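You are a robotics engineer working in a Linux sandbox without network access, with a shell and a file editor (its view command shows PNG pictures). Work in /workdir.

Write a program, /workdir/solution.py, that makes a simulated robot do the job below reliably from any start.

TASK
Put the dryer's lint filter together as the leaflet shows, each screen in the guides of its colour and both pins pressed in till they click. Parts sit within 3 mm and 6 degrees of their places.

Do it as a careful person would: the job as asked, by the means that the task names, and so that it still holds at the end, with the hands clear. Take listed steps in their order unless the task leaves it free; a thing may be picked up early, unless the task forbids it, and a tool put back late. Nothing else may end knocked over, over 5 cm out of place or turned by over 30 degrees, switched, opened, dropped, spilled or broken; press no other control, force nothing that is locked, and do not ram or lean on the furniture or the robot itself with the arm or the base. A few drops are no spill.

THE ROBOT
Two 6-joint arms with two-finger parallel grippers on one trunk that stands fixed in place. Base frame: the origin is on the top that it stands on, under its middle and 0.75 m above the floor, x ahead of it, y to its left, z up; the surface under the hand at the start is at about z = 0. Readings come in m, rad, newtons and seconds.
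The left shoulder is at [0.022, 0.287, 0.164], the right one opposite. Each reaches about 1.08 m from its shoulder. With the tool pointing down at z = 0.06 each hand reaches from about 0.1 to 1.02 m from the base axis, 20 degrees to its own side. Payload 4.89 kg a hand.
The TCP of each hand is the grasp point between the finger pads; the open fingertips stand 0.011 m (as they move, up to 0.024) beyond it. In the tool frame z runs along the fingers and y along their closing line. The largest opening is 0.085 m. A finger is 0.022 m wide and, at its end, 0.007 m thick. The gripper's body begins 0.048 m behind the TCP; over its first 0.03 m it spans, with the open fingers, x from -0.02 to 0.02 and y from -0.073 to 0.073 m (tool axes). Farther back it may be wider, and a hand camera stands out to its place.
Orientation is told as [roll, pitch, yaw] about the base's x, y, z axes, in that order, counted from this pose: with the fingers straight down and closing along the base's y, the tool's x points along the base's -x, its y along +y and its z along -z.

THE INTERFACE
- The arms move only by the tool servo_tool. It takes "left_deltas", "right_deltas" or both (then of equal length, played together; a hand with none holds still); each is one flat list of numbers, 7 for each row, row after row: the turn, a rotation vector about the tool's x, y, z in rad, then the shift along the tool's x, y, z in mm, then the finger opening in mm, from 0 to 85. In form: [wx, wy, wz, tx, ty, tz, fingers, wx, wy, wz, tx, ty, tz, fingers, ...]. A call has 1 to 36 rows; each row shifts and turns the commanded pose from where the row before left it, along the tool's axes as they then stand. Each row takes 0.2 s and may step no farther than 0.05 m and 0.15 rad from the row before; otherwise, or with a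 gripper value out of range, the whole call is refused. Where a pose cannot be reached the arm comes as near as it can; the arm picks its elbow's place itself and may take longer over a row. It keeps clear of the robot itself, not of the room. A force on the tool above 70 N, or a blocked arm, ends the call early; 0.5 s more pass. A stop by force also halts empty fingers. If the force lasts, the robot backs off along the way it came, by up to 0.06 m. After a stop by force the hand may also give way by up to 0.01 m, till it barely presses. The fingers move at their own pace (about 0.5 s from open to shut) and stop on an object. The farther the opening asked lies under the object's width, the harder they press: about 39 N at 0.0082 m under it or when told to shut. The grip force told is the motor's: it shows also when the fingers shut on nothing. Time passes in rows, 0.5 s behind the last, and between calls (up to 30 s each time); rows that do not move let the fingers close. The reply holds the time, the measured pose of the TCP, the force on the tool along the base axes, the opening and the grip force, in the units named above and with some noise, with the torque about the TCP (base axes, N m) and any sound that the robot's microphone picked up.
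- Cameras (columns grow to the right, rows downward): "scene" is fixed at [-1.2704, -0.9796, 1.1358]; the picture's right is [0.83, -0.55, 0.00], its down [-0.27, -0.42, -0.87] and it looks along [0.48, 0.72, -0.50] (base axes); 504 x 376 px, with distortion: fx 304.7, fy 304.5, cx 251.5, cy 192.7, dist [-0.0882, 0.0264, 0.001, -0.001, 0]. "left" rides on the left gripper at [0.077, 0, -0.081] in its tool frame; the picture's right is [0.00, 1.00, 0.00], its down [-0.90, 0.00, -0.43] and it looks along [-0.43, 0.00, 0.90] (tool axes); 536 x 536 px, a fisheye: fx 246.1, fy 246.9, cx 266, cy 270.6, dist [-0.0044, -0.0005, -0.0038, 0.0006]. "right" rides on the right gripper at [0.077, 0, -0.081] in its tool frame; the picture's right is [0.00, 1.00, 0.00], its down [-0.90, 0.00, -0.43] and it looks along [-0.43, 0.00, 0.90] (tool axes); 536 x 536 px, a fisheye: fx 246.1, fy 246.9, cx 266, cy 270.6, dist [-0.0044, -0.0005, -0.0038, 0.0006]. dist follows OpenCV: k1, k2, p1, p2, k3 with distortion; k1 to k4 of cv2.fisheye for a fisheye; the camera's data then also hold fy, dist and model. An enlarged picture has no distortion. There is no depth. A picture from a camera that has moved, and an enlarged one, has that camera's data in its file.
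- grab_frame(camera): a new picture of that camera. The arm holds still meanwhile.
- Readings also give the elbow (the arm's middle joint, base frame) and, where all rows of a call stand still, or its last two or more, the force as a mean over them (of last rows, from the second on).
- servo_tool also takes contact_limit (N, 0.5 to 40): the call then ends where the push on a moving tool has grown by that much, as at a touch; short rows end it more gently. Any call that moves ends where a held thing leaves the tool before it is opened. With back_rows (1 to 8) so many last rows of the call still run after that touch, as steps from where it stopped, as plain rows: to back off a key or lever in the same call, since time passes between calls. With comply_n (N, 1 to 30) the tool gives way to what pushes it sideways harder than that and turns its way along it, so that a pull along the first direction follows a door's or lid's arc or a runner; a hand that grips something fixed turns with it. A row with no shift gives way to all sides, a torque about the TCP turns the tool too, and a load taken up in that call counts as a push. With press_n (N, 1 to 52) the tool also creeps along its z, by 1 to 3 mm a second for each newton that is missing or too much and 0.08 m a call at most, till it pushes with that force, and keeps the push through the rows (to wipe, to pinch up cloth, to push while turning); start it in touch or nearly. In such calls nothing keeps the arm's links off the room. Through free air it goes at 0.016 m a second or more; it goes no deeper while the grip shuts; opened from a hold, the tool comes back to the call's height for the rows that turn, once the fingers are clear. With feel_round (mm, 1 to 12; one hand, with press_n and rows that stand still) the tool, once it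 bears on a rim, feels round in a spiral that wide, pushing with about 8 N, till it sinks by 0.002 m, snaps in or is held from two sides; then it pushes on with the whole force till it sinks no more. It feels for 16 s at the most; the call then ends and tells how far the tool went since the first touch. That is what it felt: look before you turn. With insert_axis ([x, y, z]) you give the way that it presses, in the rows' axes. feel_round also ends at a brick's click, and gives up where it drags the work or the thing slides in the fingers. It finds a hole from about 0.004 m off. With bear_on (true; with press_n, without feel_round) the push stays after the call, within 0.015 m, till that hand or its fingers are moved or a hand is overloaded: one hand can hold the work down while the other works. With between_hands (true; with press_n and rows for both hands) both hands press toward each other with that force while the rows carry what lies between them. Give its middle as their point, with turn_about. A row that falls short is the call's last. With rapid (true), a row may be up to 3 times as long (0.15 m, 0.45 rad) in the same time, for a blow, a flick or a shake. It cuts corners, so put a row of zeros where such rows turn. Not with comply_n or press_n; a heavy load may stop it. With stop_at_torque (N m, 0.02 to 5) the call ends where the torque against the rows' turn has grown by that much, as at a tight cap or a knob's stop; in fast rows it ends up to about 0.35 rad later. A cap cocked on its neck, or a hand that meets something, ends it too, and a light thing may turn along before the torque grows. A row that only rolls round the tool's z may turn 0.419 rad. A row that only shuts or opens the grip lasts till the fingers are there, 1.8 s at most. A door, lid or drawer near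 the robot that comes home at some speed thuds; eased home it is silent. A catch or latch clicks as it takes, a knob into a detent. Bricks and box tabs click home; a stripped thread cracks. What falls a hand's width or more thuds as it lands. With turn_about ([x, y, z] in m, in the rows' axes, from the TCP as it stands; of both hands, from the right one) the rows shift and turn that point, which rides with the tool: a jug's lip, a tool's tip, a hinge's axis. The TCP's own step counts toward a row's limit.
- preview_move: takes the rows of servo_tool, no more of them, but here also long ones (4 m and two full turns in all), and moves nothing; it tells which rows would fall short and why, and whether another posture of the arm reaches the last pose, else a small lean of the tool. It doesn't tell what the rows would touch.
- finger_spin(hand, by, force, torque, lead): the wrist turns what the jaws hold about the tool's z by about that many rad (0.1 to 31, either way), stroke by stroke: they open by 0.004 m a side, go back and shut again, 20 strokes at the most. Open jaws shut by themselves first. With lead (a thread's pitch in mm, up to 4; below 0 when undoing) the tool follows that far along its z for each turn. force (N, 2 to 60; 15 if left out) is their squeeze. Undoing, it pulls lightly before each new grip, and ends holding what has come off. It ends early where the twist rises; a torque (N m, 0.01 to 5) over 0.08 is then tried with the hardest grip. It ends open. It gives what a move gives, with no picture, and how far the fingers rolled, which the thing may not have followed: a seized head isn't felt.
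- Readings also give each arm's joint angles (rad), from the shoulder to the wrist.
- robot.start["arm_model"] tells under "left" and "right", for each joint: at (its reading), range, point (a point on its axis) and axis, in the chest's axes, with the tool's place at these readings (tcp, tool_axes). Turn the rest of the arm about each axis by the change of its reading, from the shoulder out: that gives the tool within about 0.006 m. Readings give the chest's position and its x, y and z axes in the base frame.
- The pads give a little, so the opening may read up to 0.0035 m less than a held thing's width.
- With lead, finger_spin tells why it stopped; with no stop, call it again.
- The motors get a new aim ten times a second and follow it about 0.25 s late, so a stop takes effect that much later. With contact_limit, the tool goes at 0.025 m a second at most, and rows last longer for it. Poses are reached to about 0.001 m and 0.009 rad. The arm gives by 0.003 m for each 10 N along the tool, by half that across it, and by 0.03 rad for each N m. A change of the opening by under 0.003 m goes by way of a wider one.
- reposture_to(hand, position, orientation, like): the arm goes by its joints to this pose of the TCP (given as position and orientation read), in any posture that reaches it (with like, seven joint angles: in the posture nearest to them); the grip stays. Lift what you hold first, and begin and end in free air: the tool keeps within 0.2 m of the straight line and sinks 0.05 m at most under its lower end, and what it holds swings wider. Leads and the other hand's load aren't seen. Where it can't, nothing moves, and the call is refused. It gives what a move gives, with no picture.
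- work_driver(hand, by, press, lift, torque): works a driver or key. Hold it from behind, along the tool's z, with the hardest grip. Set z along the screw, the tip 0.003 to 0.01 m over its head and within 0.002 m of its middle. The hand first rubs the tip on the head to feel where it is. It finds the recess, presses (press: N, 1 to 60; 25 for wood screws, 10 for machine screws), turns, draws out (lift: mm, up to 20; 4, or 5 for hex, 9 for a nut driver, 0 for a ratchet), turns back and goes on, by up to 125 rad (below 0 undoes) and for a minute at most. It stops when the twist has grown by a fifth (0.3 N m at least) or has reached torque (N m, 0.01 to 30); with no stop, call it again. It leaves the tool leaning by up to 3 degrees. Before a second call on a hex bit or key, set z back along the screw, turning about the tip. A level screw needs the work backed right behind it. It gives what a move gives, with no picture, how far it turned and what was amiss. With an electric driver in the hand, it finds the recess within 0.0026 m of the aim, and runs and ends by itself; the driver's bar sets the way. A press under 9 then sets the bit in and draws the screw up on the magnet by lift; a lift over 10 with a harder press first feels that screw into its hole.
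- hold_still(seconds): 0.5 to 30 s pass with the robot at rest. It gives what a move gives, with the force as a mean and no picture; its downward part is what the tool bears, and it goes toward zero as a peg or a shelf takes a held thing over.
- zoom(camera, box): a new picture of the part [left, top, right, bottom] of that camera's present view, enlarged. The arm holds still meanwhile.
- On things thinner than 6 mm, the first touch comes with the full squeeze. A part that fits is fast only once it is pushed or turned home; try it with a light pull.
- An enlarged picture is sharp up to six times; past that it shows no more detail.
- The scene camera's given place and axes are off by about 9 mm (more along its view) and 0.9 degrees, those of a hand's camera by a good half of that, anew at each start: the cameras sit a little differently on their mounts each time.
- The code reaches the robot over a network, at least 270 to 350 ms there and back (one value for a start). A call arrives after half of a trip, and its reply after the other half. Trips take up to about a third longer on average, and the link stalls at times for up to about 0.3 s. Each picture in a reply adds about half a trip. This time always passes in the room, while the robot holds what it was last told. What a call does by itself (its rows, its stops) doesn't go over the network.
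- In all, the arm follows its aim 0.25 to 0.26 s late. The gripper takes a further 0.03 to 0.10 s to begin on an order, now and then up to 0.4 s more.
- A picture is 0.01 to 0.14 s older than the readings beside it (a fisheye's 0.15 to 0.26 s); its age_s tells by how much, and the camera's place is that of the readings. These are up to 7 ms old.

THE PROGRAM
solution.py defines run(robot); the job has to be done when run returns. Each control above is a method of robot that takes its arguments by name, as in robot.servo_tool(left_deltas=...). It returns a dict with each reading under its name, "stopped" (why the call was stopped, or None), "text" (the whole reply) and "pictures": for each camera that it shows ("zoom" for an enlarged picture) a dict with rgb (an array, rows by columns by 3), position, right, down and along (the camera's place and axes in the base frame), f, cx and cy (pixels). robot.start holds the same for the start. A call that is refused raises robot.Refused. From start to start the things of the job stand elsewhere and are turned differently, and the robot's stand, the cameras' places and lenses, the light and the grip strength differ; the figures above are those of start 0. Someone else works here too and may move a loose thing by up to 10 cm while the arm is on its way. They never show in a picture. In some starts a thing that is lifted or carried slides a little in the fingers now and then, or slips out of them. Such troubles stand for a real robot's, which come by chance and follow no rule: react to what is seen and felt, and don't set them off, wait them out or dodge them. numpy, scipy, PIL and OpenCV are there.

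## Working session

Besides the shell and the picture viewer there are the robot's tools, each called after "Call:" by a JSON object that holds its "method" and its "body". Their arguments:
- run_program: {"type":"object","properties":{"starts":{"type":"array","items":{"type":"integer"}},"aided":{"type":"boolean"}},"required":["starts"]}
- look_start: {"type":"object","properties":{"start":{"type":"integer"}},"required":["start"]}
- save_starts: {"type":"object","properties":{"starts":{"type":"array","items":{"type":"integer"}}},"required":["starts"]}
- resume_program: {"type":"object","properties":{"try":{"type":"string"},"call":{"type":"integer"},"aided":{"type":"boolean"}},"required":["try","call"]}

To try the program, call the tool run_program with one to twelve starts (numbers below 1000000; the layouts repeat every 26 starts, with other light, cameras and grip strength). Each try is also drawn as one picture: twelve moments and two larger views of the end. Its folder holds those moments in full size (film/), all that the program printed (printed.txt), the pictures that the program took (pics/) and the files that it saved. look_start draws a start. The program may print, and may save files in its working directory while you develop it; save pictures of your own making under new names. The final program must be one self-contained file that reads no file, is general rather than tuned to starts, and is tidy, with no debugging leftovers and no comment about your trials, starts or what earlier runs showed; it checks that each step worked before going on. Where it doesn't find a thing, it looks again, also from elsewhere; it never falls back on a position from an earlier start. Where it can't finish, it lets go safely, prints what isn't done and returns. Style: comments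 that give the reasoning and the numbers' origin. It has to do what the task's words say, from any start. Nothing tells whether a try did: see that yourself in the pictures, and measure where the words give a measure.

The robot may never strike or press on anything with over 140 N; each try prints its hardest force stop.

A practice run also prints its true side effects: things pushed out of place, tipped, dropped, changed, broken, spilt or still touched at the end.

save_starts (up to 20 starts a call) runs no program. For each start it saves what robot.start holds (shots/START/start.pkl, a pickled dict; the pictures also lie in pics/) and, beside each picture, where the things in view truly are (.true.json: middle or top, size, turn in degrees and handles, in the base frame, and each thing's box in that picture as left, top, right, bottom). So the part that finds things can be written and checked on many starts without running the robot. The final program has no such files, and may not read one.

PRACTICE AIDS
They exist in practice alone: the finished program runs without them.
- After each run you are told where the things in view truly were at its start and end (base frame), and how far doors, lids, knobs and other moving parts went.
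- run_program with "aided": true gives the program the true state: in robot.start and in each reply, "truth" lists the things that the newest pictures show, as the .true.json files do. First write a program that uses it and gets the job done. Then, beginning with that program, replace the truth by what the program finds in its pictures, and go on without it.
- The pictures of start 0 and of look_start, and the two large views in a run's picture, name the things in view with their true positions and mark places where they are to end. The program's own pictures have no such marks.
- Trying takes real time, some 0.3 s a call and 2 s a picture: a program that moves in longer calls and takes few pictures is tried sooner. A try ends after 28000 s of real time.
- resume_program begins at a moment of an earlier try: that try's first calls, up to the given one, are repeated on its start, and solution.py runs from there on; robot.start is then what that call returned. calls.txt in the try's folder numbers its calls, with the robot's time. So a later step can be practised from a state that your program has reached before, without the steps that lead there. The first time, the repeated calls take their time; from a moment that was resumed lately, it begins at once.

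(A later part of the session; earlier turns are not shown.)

View /workdir/v/a.png

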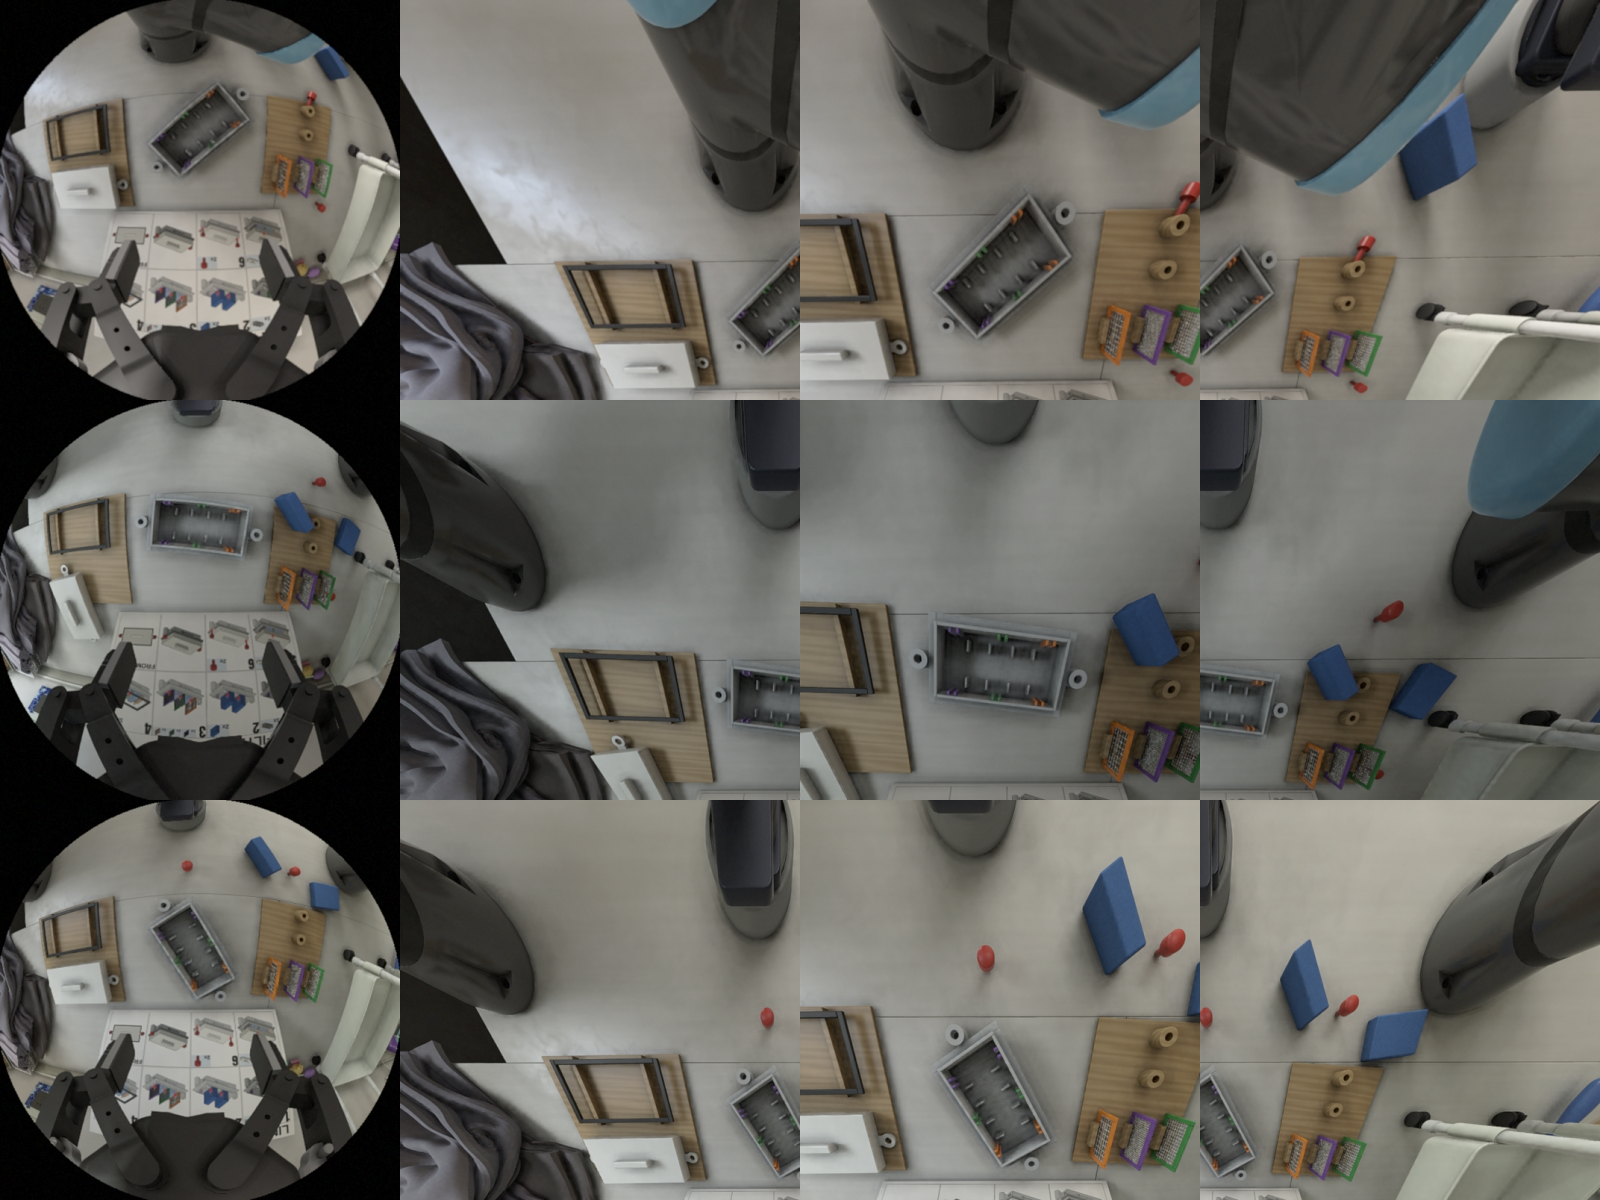

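```bash
cd /workdir && ls -la . src runs && cat src/a_geom.py src/b_parts.py
```

```text
.:
total 148
drwxr-xr-x  8 agent agent  4096 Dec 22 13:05 .
drwxr-xr-x 22 root  root   4096 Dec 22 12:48 ..
-rw-r--r--  1 agent agent   710 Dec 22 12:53 lay.py
-rw-r--r--  1 agent agent 43261 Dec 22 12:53 lay.txt
-rw-r--r--  1 agent agent  2811 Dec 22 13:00 lib.py
-rw-r--r--  1 agent agent   176 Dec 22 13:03 m18.npy
-rw-r--r--  1 agent agent   727 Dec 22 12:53 mont.py
drwxr-xr-x  2 agent agent  4096 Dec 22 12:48 pics
drwxr-xr-x 11 agent agent  4096 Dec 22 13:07 runs
drwxr-xr-x 44 agent agent  4096 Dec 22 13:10 shots
-rw-r--r--  1 agent agent 28927 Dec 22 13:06 solution.py
drwxr-xr-x  2 agent agent  4096 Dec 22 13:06 src
drwxr-xr-x  3 agent agent  4096 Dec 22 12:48 start0
-rw-r--r--  1 agent agent   610 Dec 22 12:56 t1.py
-rw-r--r--  1 agent agent  1053 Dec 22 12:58 t2.py
-rw-r--r--  1 agent agent  2074 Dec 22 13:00 t3.py
-rw-r--r--  1 agent agent  1809 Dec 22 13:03 t4.py
-rw-r--r--  1 agent agent  2377 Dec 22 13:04 t5.py
-rw-r--r--  1 agent agent   677 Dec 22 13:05 t6.py
drwxr-xr-x  2 agent agent  4096 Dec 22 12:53 v

runs:
total 44
drwxr-xr-x 11 agent agent 4096 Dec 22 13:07 .
drwxr-xr-x  8 agent agent 4096 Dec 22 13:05 ..
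drwxr-xr-x  4 agent agent 4096 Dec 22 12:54 003_start0
drwxr-xr-x  4 agent agent 4096 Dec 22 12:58 004_start6
drwxr-xr-x  4 agent agent 4096 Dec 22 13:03 005_start18
drwxr-xr-x  4 agent agent 4096 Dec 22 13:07 006_start12
drwxr-xr-x  4 agent agent 4096 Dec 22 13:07 006_start15
drwxr-xr-x  4 agent agent 4096 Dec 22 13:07 006_start19
drwxr-xr-x  4 agent agent 4096 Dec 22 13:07 006_start21
drwxr-xr-x  4 agent agent 4096 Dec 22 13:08 006_start24
drwxr-xr-x  4 agent agent 4096 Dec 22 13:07 006_start3

src:
total 56
drwxr-xr-x 2 agent agent  4096 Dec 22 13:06 .
drwxr-xr-x 8 agent agent  4096 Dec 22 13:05 ..
-rw-r--r-- 1 agent agent  7146 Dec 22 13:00 a_geom.py
-rw-r--r-- 1 agent agent   798 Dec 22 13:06 b_parts.py
-rw-r--r-- 1 agent agent 10700 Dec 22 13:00 c_view.py
-rw-r--r-- 1 agent agent  7664 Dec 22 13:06 d_arm.py
-rw-r--r-- 1 agent agent  1589 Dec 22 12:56 e1.py
-rw-r--r-- 1 agent agent  1820 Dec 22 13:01 e2.py
-rw-r--r-- 1 agent agent  2939 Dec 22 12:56 e_base.py
-rw-r--r-- 1 agent agent  2619 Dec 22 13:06 e_eye.py
import itertools

import cv2
import numpy as np
from scipy.spatial.transform import Rotation

MM = 1e-3
EX, EY, EZ = np.eye(3)


# ---------------------------------------------------------------- poses (4 x 4, metres)

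def pose(position=(0, 0, 0), rotation=np.eye(3)):
    out = np.eye(4)
    out[:3, :3], out[:3, 3] = rotation, position
    return out


def turn(vector):
    return Rotation.from_rotvec(np.array(vector, float)).as_matrix()


def turn_of(rotation):
    return Rotation.from_matrix(np.array(rotation[:3, :3])).as_rotvec()


def inv(frame):
    return pose(-frame[:3, :3].T @ frame[:3, 3], frame[:3, :3].T)


def carry(frame, points):
    return points @ frame[:3, :3].T + frame[:3, 3]


def unit(vectors):
    return vectors / (np.linalg.norm(vectors, axis=-1, keepdims=True) + 1e-12)


def shifted(frame, step):
    return pose(frame[:3, 3] + step, frame[:3, :3])


def at_height(frame, z):
    return shifted(frame, EZ * (z - frame[2, 3]))


def nudged(frame, step):
    """The frame shifted by step[:3] and turned about its own origin by step[3:] (outer axes)."""
    return pose(frame[:3, 3] + step[:3], turn(step[3:]) @ frame[:3, :3])


def gap(frame, goal):
    """The step that nudges frame onto goal."""
    return np.r_[goal[:3, 3] - frame[:3, 3], turn_of(goal[:3, :3] @ frame[:3, :3].T)]


def apart(frame, other):
    return np.linalg.norm(frame[:3, 3] - other[:3, 3])


def wrap(angle):
    return (angle + np.pi) % (2 * np.pi) - np.pi


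# ---------------------------------------------------------------- shapes

class Shape:
    """A rigid thing as convex solids (they hide what is behind them) and points on its edges.

    The builders take millimetres. An edge point carries the normals of the two faces that meet
    there and the edge's rounding, so the outline can be worked out for any point of view.
    """

    def __init__(self, colour=None):
        self.colour = colour
        self.solids = []
        self.corners = np.zeros((0, 3))
        self.edges = np.zeros((0, 10))

    def _edge(self, point, first, second, rounding):
        self.edges = np.vstack([self.edges, np.r_[np.asarray(point) * MM, first, second, rounding * MM]])

    def _line(self, start, end, first, second, rounding):
        # A point every 4 mm; the last millimetres are left out because corners are rounded.
        length = np.linalg.norm(end - start)
        count = max(1, int(length / 4))
        for share in (np.arange(count) + 0.5) / count:
            along = rounding + share * (length - 2 * rounding)
            self._edge(start + (end - start) * along / length, first, second, rounding)

    def _box_edges(self, low, high, rounding, top_only, hole_axis=None):
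        for run in range(3):
            a, b = (run + 1) % 3, (run + 2) % 3
            for sign_a, sign_b in itertools.product((-1, 1), repeat=2):
                side = sign_a * np.eye(3)[a] + sign_b * np.eye(3)[b]
                if run == hole_axis or (top_only and side[2] <= 0):
                    continue
                start = np.where(side > 0, high, low)
                end = np.where(np.arange(3) == run, high, start)
                normals = [side * np.eye(3)[k] * (1 if hole_axis in (None, k) else -1) for k in (a, b)]
                self._line(start, end, *normals, rounding)

    def box(self, xs, ys, zs, rounding=0.0, edges="all"):
        low, high = np.sort(np.array([xs, ys, zs], float), axis=1).T
        self.solids.append((np.vstack([np.eye(3), -np.eye(3)]), np.r_[high, -low] * MM))
        self.corners = np.vstack([self.corners, np.array(list(itertools.product(xs, ys, zs))) * MM])
        if edges:
            self._box_edges(low, high, rounding, edges == "top")
        return self

    def ring(self, xs, ys, zs, bars, rounding=0.0, edges="all", inner=True):
        """A box with a window through it; bars is the width left on each axis, 0 on the window's."""
        spans, bars = np.array([xs, ys, zs], float), np.array(bars, float)
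        for axis in np.flatnonzero(bars):
            for end, sign in ((0, 1), (1, -1)):
                bar = spans.copy()
                bar[axis] = spans[axis, end], spans[axis, end] + sign * bars[axis]
                self.box(*bar, edges=None)
        low, high = spans.T
        self._box_edges(low, high, rounding, edges == "top")
        if inner:
            self._box_edges(low + bars, high - bars, rounding, edges == "top", int(np.argmin(bars)))
        return self

    def circle(self, x, z, radius, face, rounding=0.0, hole=False):
        for angle in np.linspace(0, 2 * np.pi, max(12, int(3 * radius)), endpoint=False):
            out = turn(EZ * angle) @ EX
            self._edge(np.array([x, 0, z]) + radius * out, face * EZ, -out if hole else out, rounding)
        return self

    def post(self, x, zs, radius, sides=False):
        """An upright cylinder, taken as a prism of 24 faces."""
        angles = np.linspace(0, 2 * np.pi, 24, endpoint=False)
        outs = np.c_[np.cos(angles), np.sin(angles), np.zeros(24)]
        self.solids.append((np.vstack([outs, EZ, -EZ]), np.r_[radius + outs[:, 0] * x, zs[1], -zs[0]] * MM))
        for z in zs:
            self.corners = np.vstack([self.corners, (outs[::2] * radius + [x, 0, z]) * MM])
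        if sides:
            for first, second in zip(outs, np.roll(outs, 1, axis=0)):
                for z in np.arange(zs[0] + 3, zs[1] - 2, 2.0):
                    self._edge(unit(first + second) * radius + [x, 0, z], first, second, 0.0)
        return self

    def outline(self, eye):
        """Edge points that face the eye: place, direction across the edge, and whether on the silhouette."""
        point, first, second, rounding = np.split(self.edges, [3, 6, 9], axis=1)
        sight = unit(eye - point)
        facing = np.c_[np.sum(first * sight, 1), np.sum(second * sight, 1)] > 0
        rim = facing[:, 0] != facing[:, 1]
        crease = facing.all(1) & (np.sum(first * second, 1) < 0.5)
        across = unit(np.cross(np.cross(first, second), sight))
        across *= np.sign(np.sum(across * (first + second), 1) + 1e-9)[:, None]
        point = point + rounding * (np.where(rim[:, None], across, unit(first + second)) - first - second)
        keep = rim if self.colour else rim | crease
        return point[keep], across[keep], rim[keep]

    def hides(self, points, eye, margin=0.0):
        """Which points lie behind (or in) the solids grown by margin, seen from the eye."""
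        hidden = np.zeros(len(points), bool)
        for normals, offsets in self.solids:
            room = offsets + margin - points @ normals.T
            rate = (eye - points) @ normals.T
            share = room / np.where(np.abs(rate) < 1e-9, 1e-9, rate)
            enter = np.where(rate <= -1e-9, share, 0).max(1)
            leave = np.where(rate > -1e-9, share, 1).min(1)
            hidden |= np.maximum(enter, 0) < np.minimum(leave, 1)
        return hidden

    def distance(self, points):
        """How far each point is outside the nearest solid (a lower bound; below 0 inside)."""
        return np.min([(points @ normals.T - offsets).max(1) for normals, offsets in self.solids], axis=0)


CAMERA = pose([0.0774, 0, -0.0816], turn(EY * -np.radians(25.5)) @ turn(EZ * np.pi / 2))
COLOURS = {"blue": (215, 17, 0.5), "red": (358, 11, 0.5), "orange": (22, 8, 0.72), "green": (122, 32, 0.38), "purple": (272, 26, 0.36)}
def tip_reach(opening):
    return 0.011 + np.sqrt(0.0572 ** 2 - (opening / 2 - 0.005) ** 2) - 0.0435
def gripper(opening):
    half, tip = opening / 2 / MM, tip_reach(opening) / MM
    shape = Shape()
    for s in (-1, 1):
        shape.box((-11, 11), (s * half, s * (half + 7.5)), (tip - 38, tip), edges=None)
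        shape.box((-8, 8), (s * half, s * (half + 18)), (tip - 38, tip - 4), edges=None)
        shape.box((-19, 19), (s * half, s * (half + 42)), (-60, tip - 36), edges=None)
    return shape
DOWN = np.diag([-1.0, 1.0, -1.0])
MAX_OPENING = 0.085
MAX_ROWS = 36
```

```bash
cd /workdir && cat src/c_view.py src/d_arm.py src/e_eye.py
```

```text
# ---------------------------------------------------------------- pictures

class View:
    """One picture with the camera's pose. mount is the correction of the camera's told pose."""

    def __init__(self, picture, mount=np.eye(4), opening=None):
        self.picture, self.mount = picture, mount
        self.rgb = np.asarray(picture["rgb"], np.float32)
        axes = np.array([picture["right"], picture["down"], picture["along"]], float).T
        self.told = pose(picture["position"], turn(turn_of(axes)))
        self.tool = self.told @ inv(CAMERA)
        self.fingers = None if opening is None else gripper(opening)
        self.focal = np.array([picture["f"], picture.get("fy", picture["f"])], float)
        self.centre = np.array([picture["cx"], picture["cy"]], float)
        self.fisheye = picture.get("model") == "fisheye"
        self._layers = {}

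    @property
    def camera(self):
        return self.told @ self.mount

    @property
    def eye(self):
        return self.camera[:3, 3]

    def project(self, points):
        local = carry(inv(self.camera), points)
        if not self.fisheye:
            return local[..., :2] / np.maximum(local[..., 2:], 1e-4) * self.focal + self.centre
        off_axis = np.linalg.norm(local[..., :2], axis=-1, keepdims=True) + 1e-12
        angle = np.arctan2(off_axis, local[..., 2:])
        angle = angle * np.polyval(np.r_[self.picture["dist"][::-1], 1], np.minimum(angle, 1.5) ** 2)
        return local[..., :2] / off_axis * angle * self.focal + self.centre

    def ray(self, pixels):
        plane = (np.asarray(pixels, float) - self.centre) / self.focal
        if self.fisheye:
            bent = np.linalg.norm(plane, axis=-1, keepdims=True) + 1e-12
            plane = plane / bent * np.tan(bent / np.polyval(np.r_[self.picture["dist"][::-1], 1], bent ** 2))
        return unit(np.concatenate([plane, np.ones_like(plane[..., :1])], -1)) @ self.camera[:3, :3].T

    def on_level(self, pixel, z):
        ray = self.ray(pixel)
        return self.eye + ray * (z - self.eye[2]) / min(ray[2], -1e-3)

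    def in_frame(self, pixels, border=4):
        size = np.array(self.rgb.shape[1::-1])
        inside = np.all((pixels > border) & (pixels < size - 1 - border), axis=-1)
        if self.fisheye:
            inside &= np.linalg.norm(pixels - size / 2, axis=-1) < size[0] / 2 - border
        return inside

    def shows(self, points, others=()):
        """Which points are in the frame and hidden neither by the fingers nor by (shape, pose) in others."""
        seen = self.in_frame(self.project(points))
        if self.fingers is not None:
            others = [*others, (self.fingers, self.tool)]
        for shape, frame in others:
            back = inv(frame)
            seen &= ~shape.hides(carry(back, points), carry(back, self.eye), 0.8 * MM)
        return seen

    def layer(self, colour=None):
        """The picture as log brightness (edges look alike in any light), or as likeness to a colour."""
        if colour not in self._layers:
            smooth = cv2.GaussianBlur(self.rgb, (0, 0), 0.8)
            if colour is None:
                self._layers[colour] = np.log(smooth + 12)
            elif colour == "black":
                self._layers[colour] = -np.log(smooth[..., :2].mean(2) + 12)
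            else:
                self._layers[colour] = likeness(smooth, colour)
        return self._layers[colour]

    def sample(self, layer, pixels):
        flat = np.clip(pixels, -1e4, 1e4).astype(np.float32)
        return cv2.remap(layer, flat[..., 0], flat[..., 1], cv2.INTER_LINEAR, borderMode=cv2.BORDER_REPLICATE)


def likeness(rgb, colour):
    """0 to 1 for each pixel: how well its hue and saturation fit the colour."""
    # The counter is grey, so the pale pixels tell the camera's colour cast.
    some = rgb[::6, ::6].reshape(-1, 3)
    pale = some[(some.min(1) > 0.68 * some.max(1)) & (some.min(1) > 35) & (some.max(1) < 240)]
    if len(pale) > 100:
        rgb = rgb / np.median(pale / pale.mean(1, keepdims=True), axis=0)
    hue, saturation, value = cv2.split(cv2.cvtColor(rgb.astype(np.float32), cv2.COLOR_RGB2HSV))
    middle, spread, least = COLOURS[colour]
    off = np.abs((hue - middle + 180) % 360 - 180)
    return (np.clip((spread - off) / 6 + 0.5, 0, 1) * np.clip((saturation - least) / 0.25 + 0.5, 0, 1)
            * np.clip((saturation * value - 4) / 6, 0, 1))


# ---------------------------------------------------------------- fitting shapes to pictures

def match_edges(view, shape, frame, reach, others=()):
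    """Look for each visible edge point of the shape within reach (m) across its edge.

    Gives the points, the directions searched, the offsets found (m), their weights (0: no edge
    there) and the size of a pixel at each point (m).
    """
    eye = carry(inv(frame), view.eye)
    points, across, _ = shape.outline(eye)
    # The solids are shrunk by the edges' rounding so that an edge doesn't hide itself.
    free = ~shape.hides(points, eye, -0.3 * shape.edges[:, 9].max() - 0.25 * MM)
    points, across = carry(frame, points[free]), across[free] @ frame[:3, :3].T
    seen = view.shows(points, others)
    points, across = points[seen], across[seen]
    if len(points) == 0:
        return points, across, np.zeros(0), np.zeros(0), np.zeros(0)
    along = np.cross(across, unit(view.eye - points))
    pixels = view.project(points)
    tangent = unit(view.project(points + along * 1e-4) - pixels)
    step = (view.project(points + across * 1e-4) - pixels) / 1e-4
    step -= tangent * np.sum(step * tangent, 1, keepdims=True)
    grain = 1 / np.linalg.norm(step, axis=1)
    span = np.clip(reach / grain, 2.0, 60.0)
    offsets = np.arange(-np.ceil(span.max()) - 1.5, np.ceil(span.max()) + 1.6, 0.5)
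    line = pixels[:, None] + unit(step)[:, None] * offsets[:, None]
    layer = view.layer(shape.colour)
    profile = sum(view.sample(layer, line + k * tangent[:, None]) for k in (-1.5, 0, 1.5)) / 3
    slope = (profile[:, :-4] - profile[:, 4:]) / 2
    offsets = offsets[2:-2]
    # A coloured part must fade outward; any step in brightness or colour counts for a grey one.
    slope = np.maximum(slope, 0) if shape.colour else np.sqrt(np.mean(slope ** 2, axis=2))
    middle = slope[:, 1:-1]
    peaks = (middle >= slope[:, :-2]) & (middle > slope[:, 2:]) & (np.abs(offsets[1:-1]) <= span[:, None])
    faint = 0.012 if shape.colour is None else 0.05
    merit = peaks * middle / (middle + 4 * faint) * np.exp(-(offsets[1:-1] / span[:, None]) ** 2)
    best = merit.argmax(1) + 1
    before, top, after = (slope[np.arange(len(best)), best + k] for k in (-1, 0, 1))
    found = offsets[best] + 0.25 * np.clip((after - before) / (2 * top - before - after + 1e-9), -1, 1)
    weight = np.where(merit.max(1) > 0, np.clip(top / faint - 1, 0, 1), 0)
    return points, across, found * grain, weight, grain


def edge_equations(match, centre, reach):
    """Weighted linear equations for a step of the shape about centre, and which points already agree."""
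    points, across, offset, weight, grain = match
    noise = np.hypot(0.5 * grain, 0.15 * MM)
    trust = np.sqrt(weight / (1 + (offset / np.maximum(0.5 * reach, 1.5 * noise)) ** 2)) / noise
    rows = np.c_[across, np.cross(points - centre, across)] * trust[:, None]
    return rows, offset * trust, (weight > 0.3) & (np.abs(offset) < 3 * noise)


def refine(views, shape, frame, slack, reaches=(3, 2, 1.2, 0.8, 0.8), others=(), anchor=None):
    """Fit the shape's pose to the views. Gives it with the share of edge points that agree.

    slack is how far the pose may be expected from anchor (3 shifts in m, 3 turns in rad, base axes);
    reaches (mm) is the search width of each round.
    """
    anchor = frame if anchor is None else anchor
    # Neighbouring edge points err together, so the prior counts as much as 16 of them.
    stiff = 4 / np.asarray(slack, float)
    agree = np.zeros(0)
    for reach in np.array(reaches) * MM:
        parts = [edge_equations(match_edges(view, shape, frame, reach, others), frame[:3, 3], reach)
                 for view in views]
        rows, sides, agree = (np.concatenate(column) for column in zip(*parts))
        if len(agree) < 12:
            return frame, 0.0
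        step = np.linalg.lstsq(np.vstack([rows, np.diag(stiff)]), np.r_[sides, stiff * gap(frame, anchor)],
                               rcond=None)[0]
        frame = nudged(frame, step)
    return frame, float(agree.mean())


def sweep(view, shape, z, top, centre, radius, cell=2 * MM, count=4):
    """Likeliest level poses (origin at height z) of a shape, by the edges on its level top (own frame)."""
    size = np.linalg.norm(shape.corners[:, :2], axis=1).max()
    half, kernel = int((radius + size) / cell) + 2, int(size / cell) + 2
    steps = np.arange(-half, half + 1) * cell
    grid = np.stack([*np.meshgrid(centre[0] + steps, centre[1] + steps), np.full((len(steps),) * 2, z + top)], -1)
    pixels = view.project(grid)
    blur = 0.4 * cell * view.focal[0] / max(view.eye[2] - z - top, 0.05)
    flat = view.sample(cv2.GaussianBlur(view.layer(), (0, 0), blur), pixels)
    slope = cv2.Sobel(flat, cv2.CV_32F, 1, 0) + 1j * cv2.Sobel(flat, cv2.CV_32F, 0, 1)
    # Squaring doubles the slope's angle: light-dark and dark-light agree, and clutter sums to nothing.
    field = np.mean(slope ** 2, 2) / (np.mean(np.abs(slope) ** 2, 2) + 0.25 ** 2) * view.in_frame(pixels)
    field = np.dstack([field.real, field.imag]).astype(np.float32)
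    point, first, second, _ = np.split(shape.edges, [3, 6, 9], axis=1)
    level = (np.abs(point[:, 2] - top) < 1.5 * MM) & ((first + second)[:, 2] > 0.5)
    places, normals = point[level] @ [1, 1j, 0] / cell, (first + second)[level] @ [1, 1j, 0]
    found = []
    for yaw in np.radians(np.arange(0, 180, 2.0)):
        spin = np.exp(1j * yaw)
        at, heading = places * spin + kernel * (1 + 1j), (normals * spin) ** 2
        pattern = np.zeros((2 * kernel + 1, 2 * kernel + 1, 2), np.float32)
        np.add.at(pattern, (np.rint(at.imag).astype(int), np.rint(at.real).astype(int)),
                  np.c_[heading.real, heading.imag])
        score = cv2.matchTemplate(field, pattern, cv2.TM_CCORR) / len(places)
        for _ in range(2):
            _, best, _, (column, row) = cv2.minMaxLoc(score)
            found.append((best, yaw, grid[row + kernel, column + kernel] - EZ * top))
            cv2.circle(score, (column, row), int(0.03 / cell), -1, -1)
    kept = []
    for _, yaw, place in sorted(found, key=lambda item: -item[0]):
        if all(np.linalg.norm(place - other[:3, 3]) > 0.02 for other in kept) and len(kept) < count:
            kept.append(pose(place, turn(EZ * yaw)))
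    return kept


# ---------------------------------------------------------------- an arm

class Trouble(Exception):
    """A step didn't work out; the caller looks again and tries anew."""


class Arm:
    """Kinematics of one arm and its moves, given as poses of the tool in the base frame."""

    def __init__(self, robot, side):
        self.robot, self.side, self.reply = robot, side, robot.start
        self.asked = MAX_OPENING
        self.heard = ""
        model = robot.start["arm_model"][side]
        chest = pose(robot.start["chest position"], np.array(robot.start["chest axes"]).T)
        self.at, self.range = np.array(model["at"]), np.array(model["range"])
        self.points = carry(chest, np.array(model["point"]))
        self.axes = unit(np.array(model["axis"]) @ chest[:3, :3].T)
        self.home = chest @ pose(model["tcp"], turn(turn_of(np.array(model["tool_axes"]).T)))
        self.base = self.points[0] * [1, 1, 0]
        # The arms mirror each other: the first joint turns the right one to the left, and the reverse.
        self.mirror = np.sign(self.axes[0, 2])
        steps = np.diff(self.points[[1, 3, 4]], axis=0)
        self.upper, self.fore = np.linalg.norm(np.cross(steps, self.axes[1]), axis=1)
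        self.offset = (self.points[5] - self.points[0]) @ self.axes[1]
        self.wrist = (self.points[6] - self.points[4]) @ self.axes[5] * -self.mirror
        self.length = (self.home[:3, 3] - self.points[5]) @ self.home[:3, 2]

    def read(self, name):
        return np.array(self.reply[f"{self.side}_{name}"])

    @property
    def tool(self):
        return pose(self.read("position"), Rotation.from_euler("xyz", self.read("orientation")).as_matrix() @ DOWN)

    @property
    def opening(self):
        return float(self.read("opening"))

    def forward(self, joints):
        frame = np.eye(4)
        for point, axis, angle in zip(self.points, self.axes, joints - self.at):
            rotation = turn(axis * angle)
            frame = frame @ pose(point - rotation @ point, rotation)
        return frame @ self.home

    def solve(self, frame):
        """Joints for a tool pose (elbow up, wrist outward) with the places of the arm's outer joints, or None."""
        along = frame[:3, 2]
        hand = frame[:3, 3] - self.length * along
        out = hand - self.points[0]
        radius = np.hypot(out[0], out[1])
        if radius < 1.15 * abs(self.offset):
            return None
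        heading = np.arctan2(out[1], out[0]) - np.arcsin(self.offset / radius)
        ahead, across = turn(EZ * heading)[:, :2].T
        link = unit(np.cross(along, across))
        wrist = hand - self.wrist * link
        far, high = (wrist - self.points[0]) @ ahead, wrist[2] - self.points[1, 2]
        bend = (far ** 2 + high ** 2 - self.upper ** 2 - self.fore ** 2) / (2 * self.upper * self.fore)
        # Near a straight elbow or a wrist in line with it, small moves need fast joints.
        if abs(bend) > 0.975 or abs(along @ across) > 0.9:
            return None
        elbow = np.arccos(bend)
        shoulder = np.arctan2(far, high) - np.arctan2(self.fore * np.sin(elbow), self.upper + self.fore * bend)
        joints = np.array([self.mirror * wrap(heading), shoulder, 0, elbow,
                           shoulder + elbow + np.arctan2(link[2], link @ ahead),
                           np.arccos(self.mirror * along @ across),
                           -self.mirror * np.arctan2(-link @ frame[:3, 1], -link @ frame[:3, 0])])
        margin = np.minimum(0.1, np.ptp(self.range, axis=1) / 2)
        if np.any(joints < self.range[:, 0] + margin) or np.any(joints > self.range[:, 1] - margin):
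            return None
        return joints, np.array([hand, wrist, wrist - 1.1 * self.offset * across])

    def route(self, start, goal, height):
        """Poses from start to goal: up to height, across, and down. The last joint stays in its range."""
        ends = [at_height(frame, max(frame[2, 3], height)) for frame in (start, goal)]
        solved = [self.solve(frame) for frame in ends]
        if solved[1] is None:
            return None
        first = self.read("joint angles") if solved[0] is None else solved[0][0]
        last = solved[1][0]
        nearest = min(0.3, *(np.linalg.norm((frame[:3, 3] - self.base)[:2]) for frame in ends))
        count = int(max(apart(*ends) / 0.15, np.abs(last - first).max() / 0.7)) + 1
        between = []
        for share in np.arange(1, count) / count:
            out = ends[0][:3, 3] + share * (ends[1][:3, 3] - ends[0][:3, 3]) - self.base
            # A straight line could cut too close past the arm's own foot.
            out[:2] *= max(1, nearest / np.linalg.norm(out[:2]))
            between.append(pose(self.base + out, self.forward(first + share * (last - first))[:3, :3]))
        return [ends[0], *between, ends[1], goal]

    def _rows(self, poses, step, twist):
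        rows, frame = [], self.tool
        for goal in poses:
            shift, spin = goal[:3, 3] - frame[:3, 3], turn_of(inv(frame) @ goal)
            count = int(np.ceil(max(np.linalg.norm(shift) / step, np.linalg.norm(spin) / twist) - 1e-6))
            for k in range(count):
                axes = frame[:3, :3] @ turn(spin * k / count)
                rows.append([*spin / count, *axes.T @ shift / count / MM, self.asked / MM])
            frame = goal
        return rows

    def _deltas(self, rows):
        return {f"{self.side}_deltas": [float(value) for row in rows for value in row]}

    def _servo(self, rows, **options):
        for first in range(0, len(rows), MAX_ROWS):
            self.reply = self.robot.servo_tool(**self._deltas(rows[first:first + MAX_ROWS]), **options)
            self.heard += str(self.reply.get("sound", ""))
            if self.reply["stopped"]:
                break
        return self.reply["stopped"]

    def reaches(self, poses):
        """Whether the arm can follow these poses from where it is, by the robot's own check."""
        if poses is None or any(self.solve(frame) is None for frame in poses[1:]):
            return False
        rows = self._rows(poses, 1.0, 1.5)
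        try:
            return not rows or "fall short" not in self.robot.preview_move(**self._deltas(rows[:MAX_ROWS]))["text"]
        except self.robot.Refused:
            return False

    def move(self, poses, step=0.035, twist=0.14, rest=1, **options):
        """Follow the poses at step metres and twist radians a row. Gives why it was stopped, or None."""
        return self._servo(self._rows(poses, step, twist) + [[0] * 6 + [self.asked / MM]] * rest, **options)

    def shift(self, by, step=0.01, **options):
        return self.move([shifted(self.tool, by)], step, **options)

    def grip(self, opening, pace=1.0):
        """Ask for an opening, at pace metres a row."""
        count = max(1, int(np.ceil(abs(opening - self.asked) / pace)))
        ramp = np.linspace(self.asked, opening, count + 1)[1:]
        self.asked = opening
        return self._servo([[0] * 6 + [width / MM] for width in [*ramp, opening]])

    def park(self):
        """Swing round to behind the robot, by the side that the hand is on.

        The upper arm stays upright and the hand high, so that no link sweeps over the counter.
        """
        joints = self.read("joint angles")
        upright = np.array([joints[0], -0.05, 0, 0.65, 0.6, np.pi / 2, joints[6]])
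        inward = abs(self.tool[1, 3]) < abs(self.base[1])
        behind = np.r_[2.2 if inward else -2.7, upright[1:]]
        path = [*np.linspace(joints, upright, 8)[1:], *np.linspace(upright, behind, 20)[1:]]
        return self.move([self.forward(step) for step in path], step=0.045)


def zoom_box(view,points):
    local=carry(inv(view.camera),points); plane=local[:,:2]/np.maximum(local[:,2:],0.02)
    plane=np.clip(plane,-1.6,1.6)
    middle,half=(plane.min(0)+plane.max(0))/2,np.ptp(plane,axis=0).max()/2
    low,high=middle-half,middle+half
    far=np.maximum(abs(low),abs(high))
    px=view.project(carry(view.camera,np.array([[low[0],far[1],1],[far[0],low[1],1],[high[0],far[1],1],[far[0],high[1],1]])))
    return [float(np.clip(px[k,k%2],0,535)) for k in range(4)]
import pickle
def run(robot):
    L=Arm(robot,'left'); A=Arm(robot,'right')
    for a in (L,A): print(a.solve(a.tool)[0].round(3),a.read('joint angles'),a.upper,a.fore,a.offset,a.wrist,a.length)
    def save(r,name):
        r=dict(r); r['read']={k:v for k,v in A.reply.items() if k not in('pictures','truth')}
        pickle.dump(r,open(name+'.pkl','wb')); return r
    def zoom(pts,name):
        v=View(robot.start['pictures']['right']); v.told=A.tool@CAMERA
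        return save(robot.zoom(camera='right',box=zoom_box(v,np.array(pts))),name)
    def tile(c,h): return [[c[0]+i*h[0],c[1]+j*h[1],z] for i in(-1,1) for j in(-1,1) for z in (0,.05)]
    def go(T,h=.15):
        r=A.route(A.tool,T,h); ok=A.reaches(r)
        if ok: A.move(r)
        print('go',T[:3,3].round(3),ok,(gap(A.tool,T)*1e3).round(1),A.reply['stopped'],A.reply['time_s']); return ok
    print('park',L.park(),L.read('joint angles'))
    y=A.tool[1,3]
    go(pose([.33,y,.3],DOWN),.3)
    zoom(carry(A.tool,np.array([[11,i*.056/MM,z] for i in(-1,1) for z in(-28,20)])*MM),'fingers')
    r=save(robot.grab_frame(camera='right'),'fish0')
    H=[t for t in r['truth'] if t['name']=='filter housing'][0]; c=np.array(H['centre'])
    go(pose([.34,c[1],.3],DOWN),.3)
    save(robot.grab_frame(camera='right'),'fish1')
    for k in(-1,0,1): zoom(tile([.26,c[1]+.27*k],[.22,.14]),f'tile{k+1}')
    go(pose([.3,c[1]+.2,.28],turn(EZ*.6)@DOWN),.28)
    save(robot.grab_frame(camera='right'),'fish2')
    hp=carry(pose(c*[1,1,0],turn(EZ*np.radians(H['yaw']))),np.array(tile([0,0],[.125,.06])))
    zoom(hp,'h0')
    head=np.arctan2(*(c-A.base)[1::-1])
    for i,(d,off) in enumerate([(-1.9,.04),(-.3,-.04),(1.3,.06)]):
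        R=turn(EZ*(head+d))
        if go(pose(c*[1,1,0]+R@[off,0,.14],R@DOWN)): zoom(hp,f'h{i+1}')
    zoom(carry(A.tool,np.array([[11,i*.056/MM,z] for i in(-1,1) for z in(-28,20)])*MM),'fingers2')
    p=robot.start['pictures']['scene']; q=np.array([p['right'],p['down'],p['along']])@(A.tool[:3,3]+[0,0,.1]-p['position']); u=q[:2]/q[2]*p['f']+[p['cx'],p['cy']]
    save(robot.zoom(camera='scene',box=[float(x) for x in np.r_[u-35,u+35]]),'scene')
```

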